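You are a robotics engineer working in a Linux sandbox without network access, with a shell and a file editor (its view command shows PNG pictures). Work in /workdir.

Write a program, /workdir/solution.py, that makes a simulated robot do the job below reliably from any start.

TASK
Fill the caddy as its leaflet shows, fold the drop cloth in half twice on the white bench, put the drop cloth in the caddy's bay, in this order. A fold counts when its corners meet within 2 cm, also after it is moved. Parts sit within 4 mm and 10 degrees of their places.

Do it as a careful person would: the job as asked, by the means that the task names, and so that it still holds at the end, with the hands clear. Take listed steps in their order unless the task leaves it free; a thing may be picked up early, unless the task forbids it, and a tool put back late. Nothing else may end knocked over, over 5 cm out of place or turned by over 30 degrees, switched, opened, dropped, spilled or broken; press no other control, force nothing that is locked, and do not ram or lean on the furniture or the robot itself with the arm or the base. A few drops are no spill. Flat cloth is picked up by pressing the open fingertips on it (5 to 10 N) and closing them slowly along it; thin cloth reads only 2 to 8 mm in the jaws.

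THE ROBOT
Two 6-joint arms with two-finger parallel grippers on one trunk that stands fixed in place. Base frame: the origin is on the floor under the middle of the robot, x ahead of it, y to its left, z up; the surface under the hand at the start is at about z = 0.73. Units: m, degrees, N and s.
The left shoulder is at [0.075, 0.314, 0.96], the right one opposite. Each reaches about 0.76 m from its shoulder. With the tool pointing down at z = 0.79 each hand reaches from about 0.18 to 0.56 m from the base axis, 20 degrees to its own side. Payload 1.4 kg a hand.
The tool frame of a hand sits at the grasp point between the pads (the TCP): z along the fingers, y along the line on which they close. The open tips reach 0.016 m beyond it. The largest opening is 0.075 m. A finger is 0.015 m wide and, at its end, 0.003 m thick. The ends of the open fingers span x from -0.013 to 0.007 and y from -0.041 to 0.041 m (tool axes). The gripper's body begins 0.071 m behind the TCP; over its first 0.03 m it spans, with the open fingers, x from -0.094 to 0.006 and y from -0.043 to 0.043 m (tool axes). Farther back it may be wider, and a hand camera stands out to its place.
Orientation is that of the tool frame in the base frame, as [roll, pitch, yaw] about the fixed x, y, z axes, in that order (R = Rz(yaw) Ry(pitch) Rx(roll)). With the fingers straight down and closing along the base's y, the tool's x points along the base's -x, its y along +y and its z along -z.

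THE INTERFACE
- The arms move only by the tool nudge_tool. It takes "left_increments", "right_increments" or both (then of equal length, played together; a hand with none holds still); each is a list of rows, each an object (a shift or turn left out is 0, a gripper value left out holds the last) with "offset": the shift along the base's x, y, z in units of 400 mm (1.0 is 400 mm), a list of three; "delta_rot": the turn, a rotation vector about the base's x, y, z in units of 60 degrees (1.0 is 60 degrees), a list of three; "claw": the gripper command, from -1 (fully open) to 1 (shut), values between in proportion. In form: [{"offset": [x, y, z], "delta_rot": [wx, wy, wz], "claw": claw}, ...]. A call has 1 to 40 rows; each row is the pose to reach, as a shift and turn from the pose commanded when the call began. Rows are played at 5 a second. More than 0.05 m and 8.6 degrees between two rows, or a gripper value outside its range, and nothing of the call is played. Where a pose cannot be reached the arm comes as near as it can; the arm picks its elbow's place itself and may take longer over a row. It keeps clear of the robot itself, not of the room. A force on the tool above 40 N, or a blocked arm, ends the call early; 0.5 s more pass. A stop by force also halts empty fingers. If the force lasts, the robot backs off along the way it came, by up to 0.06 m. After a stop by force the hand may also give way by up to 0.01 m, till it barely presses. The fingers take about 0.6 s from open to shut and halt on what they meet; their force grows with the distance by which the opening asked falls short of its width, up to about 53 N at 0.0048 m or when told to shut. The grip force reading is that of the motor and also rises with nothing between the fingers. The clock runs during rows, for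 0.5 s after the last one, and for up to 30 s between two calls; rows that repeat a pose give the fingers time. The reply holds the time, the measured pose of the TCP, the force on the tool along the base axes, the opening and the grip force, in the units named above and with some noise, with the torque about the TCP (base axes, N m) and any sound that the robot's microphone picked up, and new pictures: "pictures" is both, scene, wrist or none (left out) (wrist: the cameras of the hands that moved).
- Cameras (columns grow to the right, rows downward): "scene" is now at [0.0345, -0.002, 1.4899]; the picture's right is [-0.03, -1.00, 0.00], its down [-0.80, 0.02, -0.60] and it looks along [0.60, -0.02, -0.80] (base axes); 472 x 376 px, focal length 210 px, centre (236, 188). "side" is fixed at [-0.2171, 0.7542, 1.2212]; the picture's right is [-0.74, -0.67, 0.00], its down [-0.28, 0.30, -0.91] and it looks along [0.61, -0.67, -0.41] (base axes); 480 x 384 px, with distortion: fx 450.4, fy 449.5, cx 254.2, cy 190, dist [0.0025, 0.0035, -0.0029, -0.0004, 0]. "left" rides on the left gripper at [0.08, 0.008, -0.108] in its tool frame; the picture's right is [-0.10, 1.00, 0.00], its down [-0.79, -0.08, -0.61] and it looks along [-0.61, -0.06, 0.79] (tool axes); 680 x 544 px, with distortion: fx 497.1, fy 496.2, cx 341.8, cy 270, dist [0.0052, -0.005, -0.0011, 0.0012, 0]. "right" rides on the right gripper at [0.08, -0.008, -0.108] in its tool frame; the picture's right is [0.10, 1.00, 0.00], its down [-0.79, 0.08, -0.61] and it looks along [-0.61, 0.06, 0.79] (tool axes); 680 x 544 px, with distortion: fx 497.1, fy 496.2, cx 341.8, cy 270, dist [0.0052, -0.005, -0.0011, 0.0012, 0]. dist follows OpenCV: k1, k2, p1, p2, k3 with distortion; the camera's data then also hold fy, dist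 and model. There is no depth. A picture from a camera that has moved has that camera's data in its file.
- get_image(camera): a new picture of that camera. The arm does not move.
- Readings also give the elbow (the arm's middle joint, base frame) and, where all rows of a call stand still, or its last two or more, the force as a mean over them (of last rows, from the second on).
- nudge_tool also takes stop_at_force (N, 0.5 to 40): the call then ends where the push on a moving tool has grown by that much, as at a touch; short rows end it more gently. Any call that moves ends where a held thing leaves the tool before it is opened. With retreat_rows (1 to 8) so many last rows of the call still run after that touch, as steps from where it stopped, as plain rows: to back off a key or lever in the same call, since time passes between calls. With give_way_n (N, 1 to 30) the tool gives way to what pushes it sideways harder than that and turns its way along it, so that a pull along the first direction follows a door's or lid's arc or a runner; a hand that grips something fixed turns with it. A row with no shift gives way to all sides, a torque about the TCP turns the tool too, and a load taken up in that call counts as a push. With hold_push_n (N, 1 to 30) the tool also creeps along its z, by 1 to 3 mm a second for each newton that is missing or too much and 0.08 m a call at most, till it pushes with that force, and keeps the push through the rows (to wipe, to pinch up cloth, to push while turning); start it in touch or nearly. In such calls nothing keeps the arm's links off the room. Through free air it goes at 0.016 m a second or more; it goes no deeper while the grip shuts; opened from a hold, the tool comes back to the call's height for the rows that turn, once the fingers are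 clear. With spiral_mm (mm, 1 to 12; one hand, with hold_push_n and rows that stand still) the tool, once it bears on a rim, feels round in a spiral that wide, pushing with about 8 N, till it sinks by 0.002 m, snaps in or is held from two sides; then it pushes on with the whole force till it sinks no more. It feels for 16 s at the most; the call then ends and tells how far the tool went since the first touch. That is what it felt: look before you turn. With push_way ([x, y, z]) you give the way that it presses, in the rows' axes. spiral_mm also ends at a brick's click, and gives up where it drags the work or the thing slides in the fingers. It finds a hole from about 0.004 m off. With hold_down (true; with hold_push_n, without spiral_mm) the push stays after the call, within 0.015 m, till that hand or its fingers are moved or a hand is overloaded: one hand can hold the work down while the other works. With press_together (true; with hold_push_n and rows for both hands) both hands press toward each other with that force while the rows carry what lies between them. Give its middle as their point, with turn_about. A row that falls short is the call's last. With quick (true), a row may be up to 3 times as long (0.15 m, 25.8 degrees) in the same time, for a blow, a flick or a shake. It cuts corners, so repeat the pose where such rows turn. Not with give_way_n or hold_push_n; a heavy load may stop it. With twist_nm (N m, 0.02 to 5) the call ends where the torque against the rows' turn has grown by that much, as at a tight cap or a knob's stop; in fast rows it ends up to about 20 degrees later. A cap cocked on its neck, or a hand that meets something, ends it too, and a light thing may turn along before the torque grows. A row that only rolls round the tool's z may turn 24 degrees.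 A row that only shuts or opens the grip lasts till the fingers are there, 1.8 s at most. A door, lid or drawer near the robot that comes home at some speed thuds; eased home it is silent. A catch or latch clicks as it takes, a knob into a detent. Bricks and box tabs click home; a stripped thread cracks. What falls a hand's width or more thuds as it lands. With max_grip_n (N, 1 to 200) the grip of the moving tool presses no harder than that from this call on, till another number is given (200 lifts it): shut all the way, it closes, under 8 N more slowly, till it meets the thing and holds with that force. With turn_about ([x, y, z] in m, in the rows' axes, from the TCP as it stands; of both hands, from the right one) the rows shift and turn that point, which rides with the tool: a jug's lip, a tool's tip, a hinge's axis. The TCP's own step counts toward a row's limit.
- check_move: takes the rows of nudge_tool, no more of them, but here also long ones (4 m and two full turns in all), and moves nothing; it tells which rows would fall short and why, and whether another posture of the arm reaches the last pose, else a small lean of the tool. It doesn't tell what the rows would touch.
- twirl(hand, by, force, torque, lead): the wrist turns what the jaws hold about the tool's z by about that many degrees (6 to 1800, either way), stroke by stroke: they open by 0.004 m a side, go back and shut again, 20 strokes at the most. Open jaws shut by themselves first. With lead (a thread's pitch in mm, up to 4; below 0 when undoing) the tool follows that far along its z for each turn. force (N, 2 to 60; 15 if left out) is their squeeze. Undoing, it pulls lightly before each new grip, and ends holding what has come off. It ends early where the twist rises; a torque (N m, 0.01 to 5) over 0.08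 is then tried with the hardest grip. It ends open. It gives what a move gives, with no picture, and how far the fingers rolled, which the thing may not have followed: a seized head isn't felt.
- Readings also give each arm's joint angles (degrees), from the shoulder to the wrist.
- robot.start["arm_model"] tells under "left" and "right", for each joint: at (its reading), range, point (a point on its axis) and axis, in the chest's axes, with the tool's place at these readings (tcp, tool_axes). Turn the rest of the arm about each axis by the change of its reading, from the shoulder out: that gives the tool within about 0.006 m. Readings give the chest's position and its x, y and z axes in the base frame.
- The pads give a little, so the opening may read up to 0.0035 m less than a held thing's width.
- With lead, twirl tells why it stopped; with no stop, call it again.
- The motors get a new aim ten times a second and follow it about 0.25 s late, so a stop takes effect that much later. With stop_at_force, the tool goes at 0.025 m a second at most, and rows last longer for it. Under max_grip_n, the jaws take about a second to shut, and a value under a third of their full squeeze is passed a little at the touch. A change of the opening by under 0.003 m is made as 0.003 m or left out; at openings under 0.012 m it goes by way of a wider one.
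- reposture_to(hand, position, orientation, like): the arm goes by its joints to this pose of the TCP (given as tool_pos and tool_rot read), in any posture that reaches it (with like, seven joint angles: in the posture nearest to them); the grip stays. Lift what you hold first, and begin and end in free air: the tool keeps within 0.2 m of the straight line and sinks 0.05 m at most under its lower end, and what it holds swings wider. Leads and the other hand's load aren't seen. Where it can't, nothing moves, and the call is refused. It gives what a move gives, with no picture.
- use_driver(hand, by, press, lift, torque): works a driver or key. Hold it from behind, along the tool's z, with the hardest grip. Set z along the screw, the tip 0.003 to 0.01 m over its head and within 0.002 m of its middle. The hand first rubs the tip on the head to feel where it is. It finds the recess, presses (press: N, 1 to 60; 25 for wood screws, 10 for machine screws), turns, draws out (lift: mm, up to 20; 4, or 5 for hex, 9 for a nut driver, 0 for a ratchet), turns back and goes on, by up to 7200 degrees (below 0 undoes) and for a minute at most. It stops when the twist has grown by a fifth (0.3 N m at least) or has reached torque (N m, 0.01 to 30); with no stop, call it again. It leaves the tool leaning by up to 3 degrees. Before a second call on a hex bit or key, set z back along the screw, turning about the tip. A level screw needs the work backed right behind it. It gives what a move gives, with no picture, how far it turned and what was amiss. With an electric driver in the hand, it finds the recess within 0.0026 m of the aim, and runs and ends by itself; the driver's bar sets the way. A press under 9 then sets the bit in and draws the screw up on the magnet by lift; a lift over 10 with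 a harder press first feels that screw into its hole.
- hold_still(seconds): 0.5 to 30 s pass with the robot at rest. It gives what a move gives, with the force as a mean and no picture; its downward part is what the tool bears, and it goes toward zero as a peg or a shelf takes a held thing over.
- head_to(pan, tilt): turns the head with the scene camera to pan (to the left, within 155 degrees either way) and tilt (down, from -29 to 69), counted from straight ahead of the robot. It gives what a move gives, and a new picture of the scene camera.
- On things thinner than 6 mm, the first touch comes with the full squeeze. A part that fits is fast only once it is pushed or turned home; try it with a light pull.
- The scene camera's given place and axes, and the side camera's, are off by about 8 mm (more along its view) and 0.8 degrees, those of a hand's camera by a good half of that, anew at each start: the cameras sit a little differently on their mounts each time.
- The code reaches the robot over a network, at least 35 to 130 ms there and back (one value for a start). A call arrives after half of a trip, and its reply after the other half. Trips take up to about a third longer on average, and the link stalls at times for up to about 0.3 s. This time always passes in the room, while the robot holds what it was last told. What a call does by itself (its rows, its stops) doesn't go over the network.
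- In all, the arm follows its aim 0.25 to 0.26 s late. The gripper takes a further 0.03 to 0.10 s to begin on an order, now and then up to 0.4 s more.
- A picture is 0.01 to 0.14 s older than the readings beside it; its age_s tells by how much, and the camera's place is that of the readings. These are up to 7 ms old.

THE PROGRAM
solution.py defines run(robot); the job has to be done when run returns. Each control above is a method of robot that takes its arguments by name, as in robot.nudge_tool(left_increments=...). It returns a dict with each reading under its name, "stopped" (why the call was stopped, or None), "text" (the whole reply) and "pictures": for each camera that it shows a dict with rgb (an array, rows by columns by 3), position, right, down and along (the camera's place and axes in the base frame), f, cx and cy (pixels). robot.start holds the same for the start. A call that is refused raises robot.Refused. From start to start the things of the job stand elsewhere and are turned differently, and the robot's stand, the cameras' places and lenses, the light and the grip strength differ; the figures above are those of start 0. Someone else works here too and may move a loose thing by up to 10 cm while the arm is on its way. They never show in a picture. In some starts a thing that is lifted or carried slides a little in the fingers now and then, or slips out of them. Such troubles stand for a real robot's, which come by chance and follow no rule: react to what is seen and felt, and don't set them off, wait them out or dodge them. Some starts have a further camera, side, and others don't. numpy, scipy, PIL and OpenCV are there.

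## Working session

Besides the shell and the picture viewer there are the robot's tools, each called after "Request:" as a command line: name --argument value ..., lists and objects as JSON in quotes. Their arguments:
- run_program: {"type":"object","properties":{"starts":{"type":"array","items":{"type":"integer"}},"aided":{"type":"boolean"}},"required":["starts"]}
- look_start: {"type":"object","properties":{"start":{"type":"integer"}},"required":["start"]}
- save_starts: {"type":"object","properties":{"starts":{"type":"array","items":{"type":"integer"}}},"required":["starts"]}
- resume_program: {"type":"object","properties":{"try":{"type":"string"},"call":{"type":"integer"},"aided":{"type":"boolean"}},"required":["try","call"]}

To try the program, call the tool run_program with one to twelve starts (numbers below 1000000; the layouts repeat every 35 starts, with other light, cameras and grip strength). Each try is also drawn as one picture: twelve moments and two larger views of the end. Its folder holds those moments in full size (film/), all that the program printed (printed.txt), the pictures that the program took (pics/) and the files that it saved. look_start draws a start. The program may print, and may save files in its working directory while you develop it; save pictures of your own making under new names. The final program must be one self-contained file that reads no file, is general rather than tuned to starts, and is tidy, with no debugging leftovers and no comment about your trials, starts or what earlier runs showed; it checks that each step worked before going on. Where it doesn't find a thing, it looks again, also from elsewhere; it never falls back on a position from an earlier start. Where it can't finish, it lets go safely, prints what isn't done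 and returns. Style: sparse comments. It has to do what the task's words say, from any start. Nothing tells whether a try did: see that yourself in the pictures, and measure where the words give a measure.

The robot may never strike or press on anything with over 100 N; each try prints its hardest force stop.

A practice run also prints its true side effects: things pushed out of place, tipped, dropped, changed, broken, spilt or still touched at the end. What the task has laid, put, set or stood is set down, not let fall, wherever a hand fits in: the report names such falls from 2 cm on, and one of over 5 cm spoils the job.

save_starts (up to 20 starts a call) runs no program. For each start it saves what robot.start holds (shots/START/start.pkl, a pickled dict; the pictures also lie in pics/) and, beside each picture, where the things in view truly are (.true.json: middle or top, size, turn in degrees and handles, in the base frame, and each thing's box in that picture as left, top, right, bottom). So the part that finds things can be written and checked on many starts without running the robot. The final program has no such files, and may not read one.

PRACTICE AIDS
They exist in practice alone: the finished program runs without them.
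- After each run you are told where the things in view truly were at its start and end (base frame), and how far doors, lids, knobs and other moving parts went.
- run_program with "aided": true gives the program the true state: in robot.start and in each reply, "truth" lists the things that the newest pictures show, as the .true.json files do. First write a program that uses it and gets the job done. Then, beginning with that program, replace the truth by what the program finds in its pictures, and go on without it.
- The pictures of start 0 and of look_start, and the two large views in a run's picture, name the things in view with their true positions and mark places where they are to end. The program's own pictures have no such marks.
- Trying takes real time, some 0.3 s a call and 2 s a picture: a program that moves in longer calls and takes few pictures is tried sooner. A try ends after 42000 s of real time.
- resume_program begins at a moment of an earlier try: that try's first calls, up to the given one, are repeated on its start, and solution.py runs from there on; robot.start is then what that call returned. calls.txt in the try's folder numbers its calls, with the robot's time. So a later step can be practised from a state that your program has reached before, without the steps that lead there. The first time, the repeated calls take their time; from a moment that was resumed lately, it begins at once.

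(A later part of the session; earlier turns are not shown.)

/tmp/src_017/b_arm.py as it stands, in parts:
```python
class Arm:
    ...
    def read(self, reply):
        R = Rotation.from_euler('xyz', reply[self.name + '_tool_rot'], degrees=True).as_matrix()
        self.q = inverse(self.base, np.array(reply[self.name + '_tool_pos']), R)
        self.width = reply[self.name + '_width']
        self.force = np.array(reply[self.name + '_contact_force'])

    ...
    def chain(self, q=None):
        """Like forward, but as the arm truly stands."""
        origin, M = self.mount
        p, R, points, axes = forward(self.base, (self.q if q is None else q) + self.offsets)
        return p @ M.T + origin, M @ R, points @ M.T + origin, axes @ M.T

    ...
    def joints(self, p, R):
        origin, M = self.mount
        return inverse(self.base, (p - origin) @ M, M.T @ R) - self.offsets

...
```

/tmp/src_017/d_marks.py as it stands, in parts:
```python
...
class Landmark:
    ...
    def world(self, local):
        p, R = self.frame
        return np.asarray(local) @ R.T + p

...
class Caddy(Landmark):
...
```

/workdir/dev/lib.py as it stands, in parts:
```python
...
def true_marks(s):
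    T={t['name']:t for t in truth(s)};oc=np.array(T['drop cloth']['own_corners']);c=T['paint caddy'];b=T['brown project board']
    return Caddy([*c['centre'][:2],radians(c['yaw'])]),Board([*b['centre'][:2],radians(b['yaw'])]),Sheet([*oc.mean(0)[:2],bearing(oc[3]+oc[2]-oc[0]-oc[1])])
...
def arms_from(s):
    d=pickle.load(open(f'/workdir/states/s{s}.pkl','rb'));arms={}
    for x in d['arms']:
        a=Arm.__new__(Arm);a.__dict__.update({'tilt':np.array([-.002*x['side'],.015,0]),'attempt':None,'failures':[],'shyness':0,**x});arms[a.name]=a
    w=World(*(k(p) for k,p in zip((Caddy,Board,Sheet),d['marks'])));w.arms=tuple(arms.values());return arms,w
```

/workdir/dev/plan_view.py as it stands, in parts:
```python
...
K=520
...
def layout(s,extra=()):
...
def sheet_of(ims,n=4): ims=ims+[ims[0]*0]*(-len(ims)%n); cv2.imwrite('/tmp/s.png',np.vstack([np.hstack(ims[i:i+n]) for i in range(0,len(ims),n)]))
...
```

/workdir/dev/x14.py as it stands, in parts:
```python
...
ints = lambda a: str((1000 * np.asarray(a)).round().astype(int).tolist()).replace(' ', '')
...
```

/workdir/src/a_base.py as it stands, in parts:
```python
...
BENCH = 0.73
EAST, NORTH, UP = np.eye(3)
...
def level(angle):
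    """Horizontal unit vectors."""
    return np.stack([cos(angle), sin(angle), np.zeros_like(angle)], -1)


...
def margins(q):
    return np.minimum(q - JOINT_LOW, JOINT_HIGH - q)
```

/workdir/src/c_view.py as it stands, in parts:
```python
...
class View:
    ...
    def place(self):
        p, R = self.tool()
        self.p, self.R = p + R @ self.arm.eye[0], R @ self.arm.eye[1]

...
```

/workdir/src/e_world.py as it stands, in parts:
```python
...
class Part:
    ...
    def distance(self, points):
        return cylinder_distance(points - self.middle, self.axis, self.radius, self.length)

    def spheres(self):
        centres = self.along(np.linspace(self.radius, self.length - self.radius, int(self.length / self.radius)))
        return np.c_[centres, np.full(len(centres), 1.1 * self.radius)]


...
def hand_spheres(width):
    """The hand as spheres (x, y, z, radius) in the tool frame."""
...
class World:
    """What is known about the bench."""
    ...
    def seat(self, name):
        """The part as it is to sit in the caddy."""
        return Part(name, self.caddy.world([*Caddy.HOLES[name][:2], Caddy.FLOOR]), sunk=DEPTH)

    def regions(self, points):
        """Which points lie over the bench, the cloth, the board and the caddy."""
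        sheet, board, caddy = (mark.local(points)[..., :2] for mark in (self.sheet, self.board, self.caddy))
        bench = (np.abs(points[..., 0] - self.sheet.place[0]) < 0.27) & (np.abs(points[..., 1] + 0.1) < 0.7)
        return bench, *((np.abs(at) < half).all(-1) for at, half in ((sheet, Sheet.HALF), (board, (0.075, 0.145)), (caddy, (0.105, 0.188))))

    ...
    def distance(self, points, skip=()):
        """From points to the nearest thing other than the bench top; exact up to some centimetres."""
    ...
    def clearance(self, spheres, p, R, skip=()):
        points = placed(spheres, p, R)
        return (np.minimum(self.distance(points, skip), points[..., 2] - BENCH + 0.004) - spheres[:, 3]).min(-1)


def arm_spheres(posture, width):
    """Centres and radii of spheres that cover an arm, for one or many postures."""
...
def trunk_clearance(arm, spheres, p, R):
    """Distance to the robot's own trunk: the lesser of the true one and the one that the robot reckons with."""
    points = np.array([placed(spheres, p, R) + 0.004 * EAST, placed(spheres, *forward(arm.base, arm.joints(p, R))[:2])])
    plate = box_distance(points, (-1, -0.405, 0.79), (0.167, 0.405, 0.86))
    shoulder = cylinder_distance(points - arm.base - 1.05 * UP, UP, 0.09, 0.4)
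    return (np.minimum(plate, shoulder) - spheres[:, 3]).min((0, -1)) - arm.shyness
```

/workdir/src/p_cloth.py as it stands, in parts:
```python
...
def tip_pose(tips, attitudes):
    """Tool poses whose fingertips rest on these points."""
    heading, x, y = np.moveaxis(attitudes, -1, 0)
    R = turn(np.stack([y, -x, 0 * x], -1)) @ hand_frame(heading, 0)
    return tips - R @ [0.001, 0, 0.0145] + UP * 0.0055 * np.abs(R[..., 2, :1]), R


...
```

```bash
cd /workdir && cat > dev/xs.py <<'EOF'
exec(open('/workdir/dev/xb.py').read())
exec('ints = ' + open('/workdir/dev/x14.py').read().split('ints = ')[1].split('def first')[0])
exec('def hem' + open('/workdir/dev/x14.py').read().split('def hem')[1].split('def let_go')[0])
exec('def lay_plan' + open('/workdir/dev/x14.py').read().split('def lay_plan')[1].split('F = [')[0])
W, HALF = .294, .197
class Site:
    def __init__(s, K, angle): s.K, s.angle = np.asarray(K), np.asarray(angle); s.e, s.n = level(s.angle), level(s.angle + pi / 2)
    def __getitem__(s, i): return Site(s.K[i], s.angle[i])
    def at(s, x, y, z=0): return s.K + x * s.e + y * s.n + z * UP
    def attitude(s, heading, lean, towards): return np.concatenate([(s.angle + radians(heading))[..., None], radians(lean) * level(s.angle + radians(towards))[..., :2]], -1)
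    def local(s, p): return (p - s.K) @ np.c_[s.e, s.n, UP]
def want(world, arm, tips, attitudes, width=.04):
    p, R = tip_pose(tips, attitudes); q = arm.joints(p, R); spheres = hand_spheres(width); spheres = spheres[spheres[:, 2] < -.01]; c, r = arm_spheres(arm.chain(q), width)
    return np.maximum(0, np.max([.1 * (.14 - margins(q).min(-1)), .014 - trunk_clearance(arm, spheres, p, R), .018 - world.clearance(spheres, p, R), .015 - (world.distance(c[:, 8:]) - r[8:]).min(-1)], 0))
def ground(world, s, length):
    g = np.array([s.at(x, y) for x in np.linspace(-.01, length + .01, 12) for y in np.linspace(-.01, .21, 9)]); bench, _, board, caddy = world.regions(g)
    return 6 * board.mean(0) + 100 * np.maximum(0, world.sheet.place[0] - .235 - g[..., 0].min(0)) + 100 * np.maximum(0, .012 - world.distance(g + .03 * UP).min(0)) + 20 * caddy.mean(0)
def sites(xs, ys, angles):
    x, y, a = (v.ravel() for v in np.meshgrid(xs, ys, radians(angles))); return Site(np.c_[x, y, 0 * x + BENCH], a)
def face_cost(w, s, toward, options):
    costs = []
    for off, lean in options:
        u = (off if toward == 90 else 90 - off); at = (lambda a, b: s.at(b, a, .026)) if toward == 90 else (lambda a, b: s.at(a, b, .026)); att = s.attitude(u - (90 if toward == 90 else 75), lean, u)
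        costs.append(100 * np.max([want(w.world, w.right, at(*p), att, .055) for p in ((.025, .04), (.11, .045), (.1, -.02))], 0) + abs(off - 22) / 60 + (50 - lean) / 30)
    return np.min(costs, 0), np.argmin(costs, 0)
FACES = [(off, lean) for off in (-10, 10, 25, 40) for lean in (50, 40)]
def site1(w):
    s = sites(np.arange(.40, .51, .02), np.arange(-.22, .06, .015), np.arange(45, 91, 7.5)); world = w.world; g = ground(world, s, W); keep = g < g.min() + 2.5; s, g = s[keep], g[keep]
    f, k = face_cost(w, s, 90, FACES)
    lacks = [want(world, w.left, s.at(.02, .17), s.attitude(195, 10, 180)), want(world, w.right, s.at(.016, .185, .01), s.attitude(0, 20, -80)), want(world, w.left, s.at(.278, .185, .01), s.attitude(185, 20, -100)),
             want(world, w.right, s.at(.016, -.05, .2), s.attitude(0, 15, -45)), want(world, w.left, s.at(.278, -.05, .2), s.attitude(185, 20, -100))]
    cost = g + f + 100 * np.sum(lacks, 0) + np.abs(s.angle - radians(68)); i = cost.argmin()
    log('   SITE 1', s.K[i][:2], '%.0f' % np.degrees(s.angle[i]), FACES[k[i]], 'g %.2f f %.2f' % (g[i], f[i]), ints([l[i] for l in lacks])); return s[i], FACES[k[i]]
def site2(w):
    s = sites(np.arange(.30, .45, .015), np.arange(-.18, .1, .015), np.arange(0, 51, 7.5)); world = w.world; g = ground(world, s, W / 2); keep = g < g.min() + 2.5; s, g = s[keep], g[keep]
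    f, k = face_cost(w, s, 0, FACES)
    lacks = [want(world, w.right, s.at(.022, .025, .008), s.attitude(-80, 45, 20), .02), want(world, w.left, s.at(.025, .165, .012), s.attitude(210, 15, -90), .02), want(world, w.left, s.at(.125, .035), s.attitude(-90, 12, -80)),
             want(world, w.right, s.at(-.015, .025, .3), s.attitude(-90, 25, 40), 0.), want(world, w.left, s.at(-.015, .165, .3), s.attitude(210, 15, -90), 0.)]
    cost = g + f + 100 * np.sum(lacks, 0) + .5 * np.abs(s.angle - radians(25)); i = cost.argmin()
    log('   SITE 2', s.K[i][:2], '%.0f' % np.degrees(s.angle[i]), FACES[k[i]], 'g %.2f f %.2f' % (g[i], f[i]), ints([l[i] for l in lacks])); return s[i], FACES[k[i]]
EOF
cat > dev/t_site.py <<'EOF'
exec(open('/workdir/dev/plan_view.py').read().split("if __name__")[0])
import os,time
START=-1
exec(open('/workdir/dev/xs.py').read())
arms,_=arms_from(1)
for a in arms.values(): a.offsets[:]=0;a.shift[:]=0;a.tilt=np.array([-.002*a.side,.015,0])
class Wk: pass
def log(*a): print(*a,end=' ')
for s in range(20):
    w=Wk();w.left,w.right=arms['left'],arms['right'];w.world=World(*true_marks(s));w.world.parts={n:w.world.seat(n) for n in Caddy.HOLES};t=time.time()
    print('%2d'%s,end='');site1(w);site2(w);print('%.1fs'%(time.time()-t))
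EOF
OMP_NUM_THREADS=1 python dev/t_site.py
```

```text
 0   SITE 1 [ 0.48 -0.1 ] 90 (25, 50) g 0.00 f 2.87 [0,0,0,0,0]    SITE 2 [ 0.36  -0.015] 22 (25, 50) g 0.00 f 0.05 [0,0,0,0,0] 6.3s
 1   SITE 1 [ 0.46 -0.16] 82 (25, 50) g 0.00 f 0.05 [0,0,0,0,0]    SITE 2 [ 0.345 -0.15 ] 22 (25, 50) g 0.00 f 0.05 [0,0,0,0,0] 5.0s
 2   SITE 1 [ 0.46  -0.145] 75 (25, 50) g 0.06 f 0.05 [0,0,0,0,0]    SITE 2 [ 0.345 -0.15 ] 22 (25, 50) g 0.00 f 0.05 [0,0,0,0,0] 8.0s
 3   SITE 1 [ 0.48  -0.175] 82 (10, 40) g 0.00 f 1.99 [0,0,0,0,0]    SITE 2 [ 0.42  -0.075] 30 (25, 50) g 0.33 f 0.05 [1,0,0,0,0] 3.5s
 4   SITE 1 [ 0.44  -0.115] 75 (40, 40) g 0.11 f 1.73 [0,3,0,0,0]    SITE 2 [ 0.345 -0.045] 22 (25, 50) g 0.00 f 0.05 [0,0,0,0,0] 7.8s
 5   SITE 1 [ 0.44 -0.07] 68 (40, 40) g 0.00 f 0.63 [0,0,0,0,0]    SITE 2 [ 0.375 -0.03 ] 22 (25, 50) g 0.00 f 0.05 [0,0,0,0,0] 8.3s
 6   SITE 1 [ 0.48 -0.13] 90 (25, 50) g 0.00 f 0.05 [0,0,0,0,0]    SITE 2 [ 0.36  -0.135] 22 (25, 50) g 0.00 f 0.05 [0,0,0,0,0] 5.1s
 7   SITE 1 [ 0.48  -0.115] 90 (25, 40) g 0.00 f 1.45 [0,0,0,0,0]    SITE 2 [ 0.345 -0.075] 22 (25, 50) g 0.00 f 0.05 [0,0,0,0,0] 6.2s
 8   SITE 1 [ 0.48 -0.13] 90 (25, 50) g 0.00 f 1.80 [0,0,0,0,0]    SITE 2 [ 0.405 -0.03 ] 15 (25, 50) g 0.06 f 0.05 [0,0,0,0,0] 6.4s
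 9   SITE 1 [ 0.46 -0.13] 82 (40, 40) g 0.33 f 1.40 [0,0,3,0,0]    SITE 2 [ 0.345 -0.075] 22 (25, 50) g 0.06 f 0.05 [0,0,0,0,0] 5.4s
10   SITE 1 [ 0.46  -0.115] 90 (25, 50) g 0.00 f 1.95 [0,0,0,0,0]    SITE 2 [ 0.345 -0.015] 22 (25, 50) g 0.61 f 0.05 [0,0,0,0,0] 5.0s
11   SITE 1 [ 0.46  -0.145] 75 (25, 40) g 0.00 f 0.38 [0,0,0,0,0]    SITE 2 [ 0.345 -0.105] 22 (25, 50) g 0.00 f 0.05 [0,0,0,0,0] 6.5s
12   SITE 1 [ 0.46 -0.13] 82 (25, 40) g 0.00 f 0.38 [0,0,0,0,0]    SITE 2 [ 0.345 -0.09 ] 22 (25, 50) g 0.00 f 0.05 [0,0,0,0,0] 6.9s
13   SITE 1 [ 0.46  -0.055] 75 (40, 40) g 0.00 f 1.63 [0,0,0,1,0]    SITE 2 [0.39 0.03] 22 (25, 50) g 0.00 f 0.05 [0,0,0,0,0] 6.7s
14   SITE 1 [ 0.48 -0.13] 90 (25, 40) g 0.00 f 0.38 [0,0,0,0,0]    SITE 2 [ 0.36  -0.105] 22 (25, 50) g 0.00 f 0.05 [0,0,0,0,0] 4.1s
15   SITE 1 [ 0.46 -0.1 ] 90 (25, 40) g 0.11 f 0.45 [0,0,0,0,0]    SITE 2 [ 0.345 -0.09 ] 22 (25, 50) g 0.00 f 0.05 [0,0,0,0,0] 4.7s
16   SITE 1 [ 0.46 -0.16] 82 (25, 40) g 0.11 f 0.38 [0,0,0,0,0]    SITE 2 [ 0.345 -0.12 ] 22 (25, 50) g 0.00 f 0.05 [0,0,0,0,0] 4.2s
17   SITE 1 [ 0.46 -0.1 ] 75 (25, 40) g 0.61 f 1.38 [0,0,0,0,0]    SITE 2 [ 0.405 -0.03 ] 22 (25, 50) g 0.00 f 0.05 [0,0,0,0,0] 5.8s
18   SITE 1 [ 0.48  -0.115] 82 (25, 40) g 0.00 f 0.38 [0,0,0,0,0]    SITE 2 [ 0.39  -0.105] 22 (25, 50) g 0.00 f 0.05 [0,0,0,0,0] 6.1s
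19   SITE 1 [ 0.46 -0.13] 75 (25, 40) g 0.00 f 0.38 [0,0,0,0,0]    SITE 2 [ 0.39 -0.09] 22 (25, 50) g 0.00 f 0.05 [0,0,0,0,0] 6.7s
```

```bash
cd /workdir && sed -i 's/s = sites(np.arange(.40, .51, .02), np.arange(-.22, .06, .015), np.arange(45, 91, 7.5))/s = sites(np.arange(.34, .51, .02), np.arange(-.22, .06, .015), np.arange(20, 91, 10))/; s/ + np.abs(s.angle - radians(68)); i/ + .3 * np.abs(s.angle - radians(68)); i/' dev/xs.py && sed -i 's/site1(w);site2(w)/site1(w)/' dev/t_site.py && OMP_NUM_THREADS=1 python dev/t_site.py; cat dev/plan_view.py
```

```text
 0   SITE 1 [ 0.48 -0.1 ] 90 (25, 50) g 0.00 f 2.87 [0,0,0,0,0] 1.9s
 1   SITE 1 [ 0.46  -0.145] 90 (25, 50) g 0.00 f 0.05 [0,0,0,0,0] 2.0s
 2   SITE 1 [ 0.46  -0.145] 80 (25, 50) g 0.00 f 0.05 [0,0,0,0,0] 2.7s
 3   SITE 1 [ 0.48 -0.16] 90 (10, 50) g 0.00 f 2.07 [0,0,0,0,0] 1.6s
 4   SITE 1 [ 0.48  -0.115] 80 (40, 40) g 0.00 f 2.36 [0,0,0,0,0] 2.8s
 5   SITE 1 [ 0.44 -0.07] 70 (25, 40) g 0.00 f 0.54 [0,1,0,0,0] 3.6s
 6   SITE 1 [ 0.48 -0.13] 90 (25, 50) g 0.00 f 0.05 [0,0,0,0,0] 2.1s
 7   SITE 1 [ 0.48  -0.115] 90 (25, 40) g 0.00 f 1.45 [0,0,0,0,0] 2.6s
 8   SITE 1 [ 0.48 -0.13] 90 (25, 50) g 0.00 f 1.80 [0,0,0,0,0] 2.2s
 9   SITE 1 [ 0.46  -0.085] 90 (25, 40) g 0.78 f 0.38 [0,0,8,0,0] 1.8s
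10   SITE 1 [ 0.46  -0.115] 90 (25, 50) g 0.00 f 1.95 [0,0,0,0,0] 1.6s
11   SITE 1 [ 0.46  -0.115] 80 (25, 50) g 0.00 f 0.27 [0,0,0,0,0] 2.8s
12   SITE 1 [ 0.46  -0.115] 90 (25, 40) g 0.00 f 0.38 [0,0,0,0,0] 2.8s
13   SITE 1 [ 0.46  -0.055] 70 (40, 40) g 0.00 f 1.53 [0,0,0,2,0] 2.5s
14   SITE 1 [ 0.48 -0.13] 90 (25, 40) g 0.00 f 0.38 [0,0,0,0,0] 2.0s
15   SITE 1 [ 0.46 -0.1 ] 90 (25, 40) g 0.11 f 0.45 [0,0,0,0,0] 1.6s
16   SITE 1 [ 0.5  -0.16] 90 (25, 40) g 0.00 f 0.38 [0,0,0,0,0] 1.6s
17   SITE 1 [ 0.46 -0.1 ] 70 (25, 40) g 0.14 f 1.28 [0,0,4,0,0] 2.4s
18   SITE 1 [ 0.48  -0.115] 80 (25, 40) g 0.00 f 0.38 [0,0,0,0,0] 2.2s
19   SITE 1 [ 0.46 -0.13] 80 (25, 40) g 0.00 f 0.38 [0,0,0,0,0] 3.0s
exec(open('/workdir/dev/lib.py').read())
K=520
def px(p): p=np.asarray(p); return np.stack([(.62-p[...,1])*K*.62,(.78-p[...,0])*K*.62],-1).astype(np.int32)
def layout(s,extra=()):
    c,b,sh=true_marks(s); im=np.full((int(.7*K*.62),int(1.28*K*.62),3),255,np.uint8)
    box=lambda m,x0,x1,y0,y1:px(m.world([[x0,y0,0],[x1,y0,0],[x1,y1,0],[x0,y1,0]]))
    e=sh.place[0]-.24; cv2.line(im,px([e,.62]),px([e,-.66]),(0,0,0),1); cv2.line(im,px([.167,.405]),px([.167,-.405]),(0,0,255),1)
    cv2.polylines(im,[box(sh,-.199,.199,-.147,.147)],True,(200,150,100),1); cv2.fillPoly(im,[box(b,-.075,.075,-.145,.145)],(150,190,220)); cv2.fillPoly(im,[box(b,-.067,.067,.09,.12)],(60,100,150))
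    cv2.polylines(im,[box(c,-.105,.105,-.078,.188)],True,(0,100,0),2); cv2.fillPoly(im,[box(c,-.105,.105,-.188,-.078)],(150,220,150))
    for n,h in Caddy.HOLES.items(): cv2.circle(im,px(c.world([*h[:2],0])),3,(0,0,200) if isinstance(n,int) else (90,90,90),-1)
    for y in(-.3,.3): cv2.circle(im,px([.06,y]),int(.49*K*.62),(220,220,220),1)
    for pts,col in extra: cv2.polylines(im,[px(pts)],True,col,1)
    cv2.putText(im,str(s),(4,16),0,.6,(0,0,0),2); cv2.rectangle(im,(0,0),(im.shape[1]-1,im.shape[0]-1),(128,128,128)); return im
def sheet_of(ims,n=4): ims=ims+[ims[0]*0]*(-len(ims)%n); cv2.imwrite('/tmp/s.png',np.vstack([np.hstack(ims[i:i+n]) for i in range(0,len(ims),n)]))
if __name__=='__main__': sheet_of([layout(s) for s in range(20)])
```

```bash
cd /workdir && cat > /tmp/t.py <<'EOF'
exec(open('/workdir/dev/t_site.py').read().split('for s in range(20)')[0])
ims=[]
for s in (0,3,4,7,8,10,13,17):
    w=Wk();w.left,w.right=arms['left'],arms['right'];w.world=World(*true_marks(s));w.world.parts={n:w.world.seat(n) for n in Caddy.HOLES}
    print('%2d'%s,end='');S,(off,lean)=site1(w);print();arm=w.right;world=w.world;ex=[]
    for a,b in ((.025, .04), (.11, .045), (.1, -.02)):
        p,R=tip_pose(S.at(b,a,.026)[None],S.attitude(off-90,lean,off)[None]);q=arm.joints(p,R);sp=hand_spheres(.055);sp=sp[sp[:,2]<-.01];c,r=arm_spheres(arm.chain(q),.055)
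        print('    ',np.degrees(margins(q)[0]).round(),ints([trunk_clearance(arm,sp,p,R)[0],world.clearance(sp,p,R)[0],(world.distance(c[:,8:])-r[8:]).min()]),(world.distance(c[0,8:])-r[8:]).argmin())
        if a<.105:
          for cc,rr in zip(c[0,8:],r[8:]):
            if rr>.01: ex.append((cc+rr*level(np.linspace(0,6.3,12)),(200,0,200) if a<.05 else (0,160,255)))
    ims.append(layout(s,ex+[(np.array([S.at(0,0),S.at(W,0),S.at(W,.197),S.at(0,.197)]),(255,0,0))]))
sheet_of(ims)
EOF
OMP_NUM_THREADS=1 python /tmp/t.py
```

```text
 0   SITE 1 [ 0.48 -0.1 ] 90 (25, 50) g 0.00 f 2.87 [0,0,0,0,0] 
     [125.  37.  17.  13.  39. 103.] [232,-10,-10] 5
     [121.  60.  66.  42.  38. 108.] [147,-10,-10] 21
     [130.  59.  64.  32.  40.  95.] [157,-8,-9] 31
 3   SITE 1 [ 0.48 -0.16] 90 (10, 50) g 0.00 f 2.07 [0,0,0,0,0] 
     [134.  54.  54.  39.  38. 112.] [202,2,-4] 4
     [132.  70.  71.  58.  38. 116.] [117,1,5] 21
     [139.  66.  78.  44.  39. 101.] [127,2,-2] 27
 4   SITE 1 [ 0.48  -0.115] 80 (40, 40) g 0.00 f 2.36 [0,0,0,0,0] 
     [123.  32.   1.   3.  49. 101.] [242,30,51] 5
     [118.  60.  60.  37.  48. 108.] [159,29,40] 35
     [126.  63.  65.  34.  50.  98.] [158,1,1] 35
 7   SITE 1 [ 0.48  -0.115] 90 (25, 40) g 0.00 f 1.45 [0,0,0,0,0] 
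     [124.  45.  29.  21.  49. 106.] [226,30,53] 21
     [120.  65.  70.  45.  48. 111.] [141,30,52] 21
     [129.  65.  70.  37.  49. 100.] [151,7,18] 35
 8   SITE 1 [ 0.48 -0.13] 90 (25, 50) g 0.00 f 1.80 [0,0,0,0,0] 
     [128.  38.  20.  11.  40.  98.] [232,1,5] 21
     [125.  61.  67.  39.  39. 102.] [147,1,5] 21
     [134.  58.  63.  28.  42.  90.] [157,1,-1] 27
10   SITE 1 [ 0.46  -0.115] 90 (25, 50) g 0.00 f 1.95 [0,0,0,0,0] 
     [126.  46.  36.  21.  39. 101.] [212,1,5] 13
     [122.  64.  74.  45.  39. 107.] [127,-1,5] 17
     [132.  62.  71.  34.  41.  93.] [137,7,-1] 27
13   SITE 1 [ 0.46  -0.055] 70 (40, 40) g 0.00 f 1.53 [0,0,0,2,0] 
     [117.  47.  33.  32.  48. 115.] [212,12,12] 17
     [110.  63.  65.  55.  49. 105.] [134,30,34] 5
     [116.  69.  77.  55.  48. 113.] [121,9,9] 17
17   SITE 1 [ 0.46 -0.1 ] 70 (25, 40) g 0.14 f 1.28 [0,0,4,0,0] 
     [123.  61.  62.  54.  49. 103.] [187,9,9] 17
     [115.  73.  71.  73.  51.  93.] [109,22,22] 9
     [124.  77.  63.  71.  49. 103.] [96,9,9] 9
```

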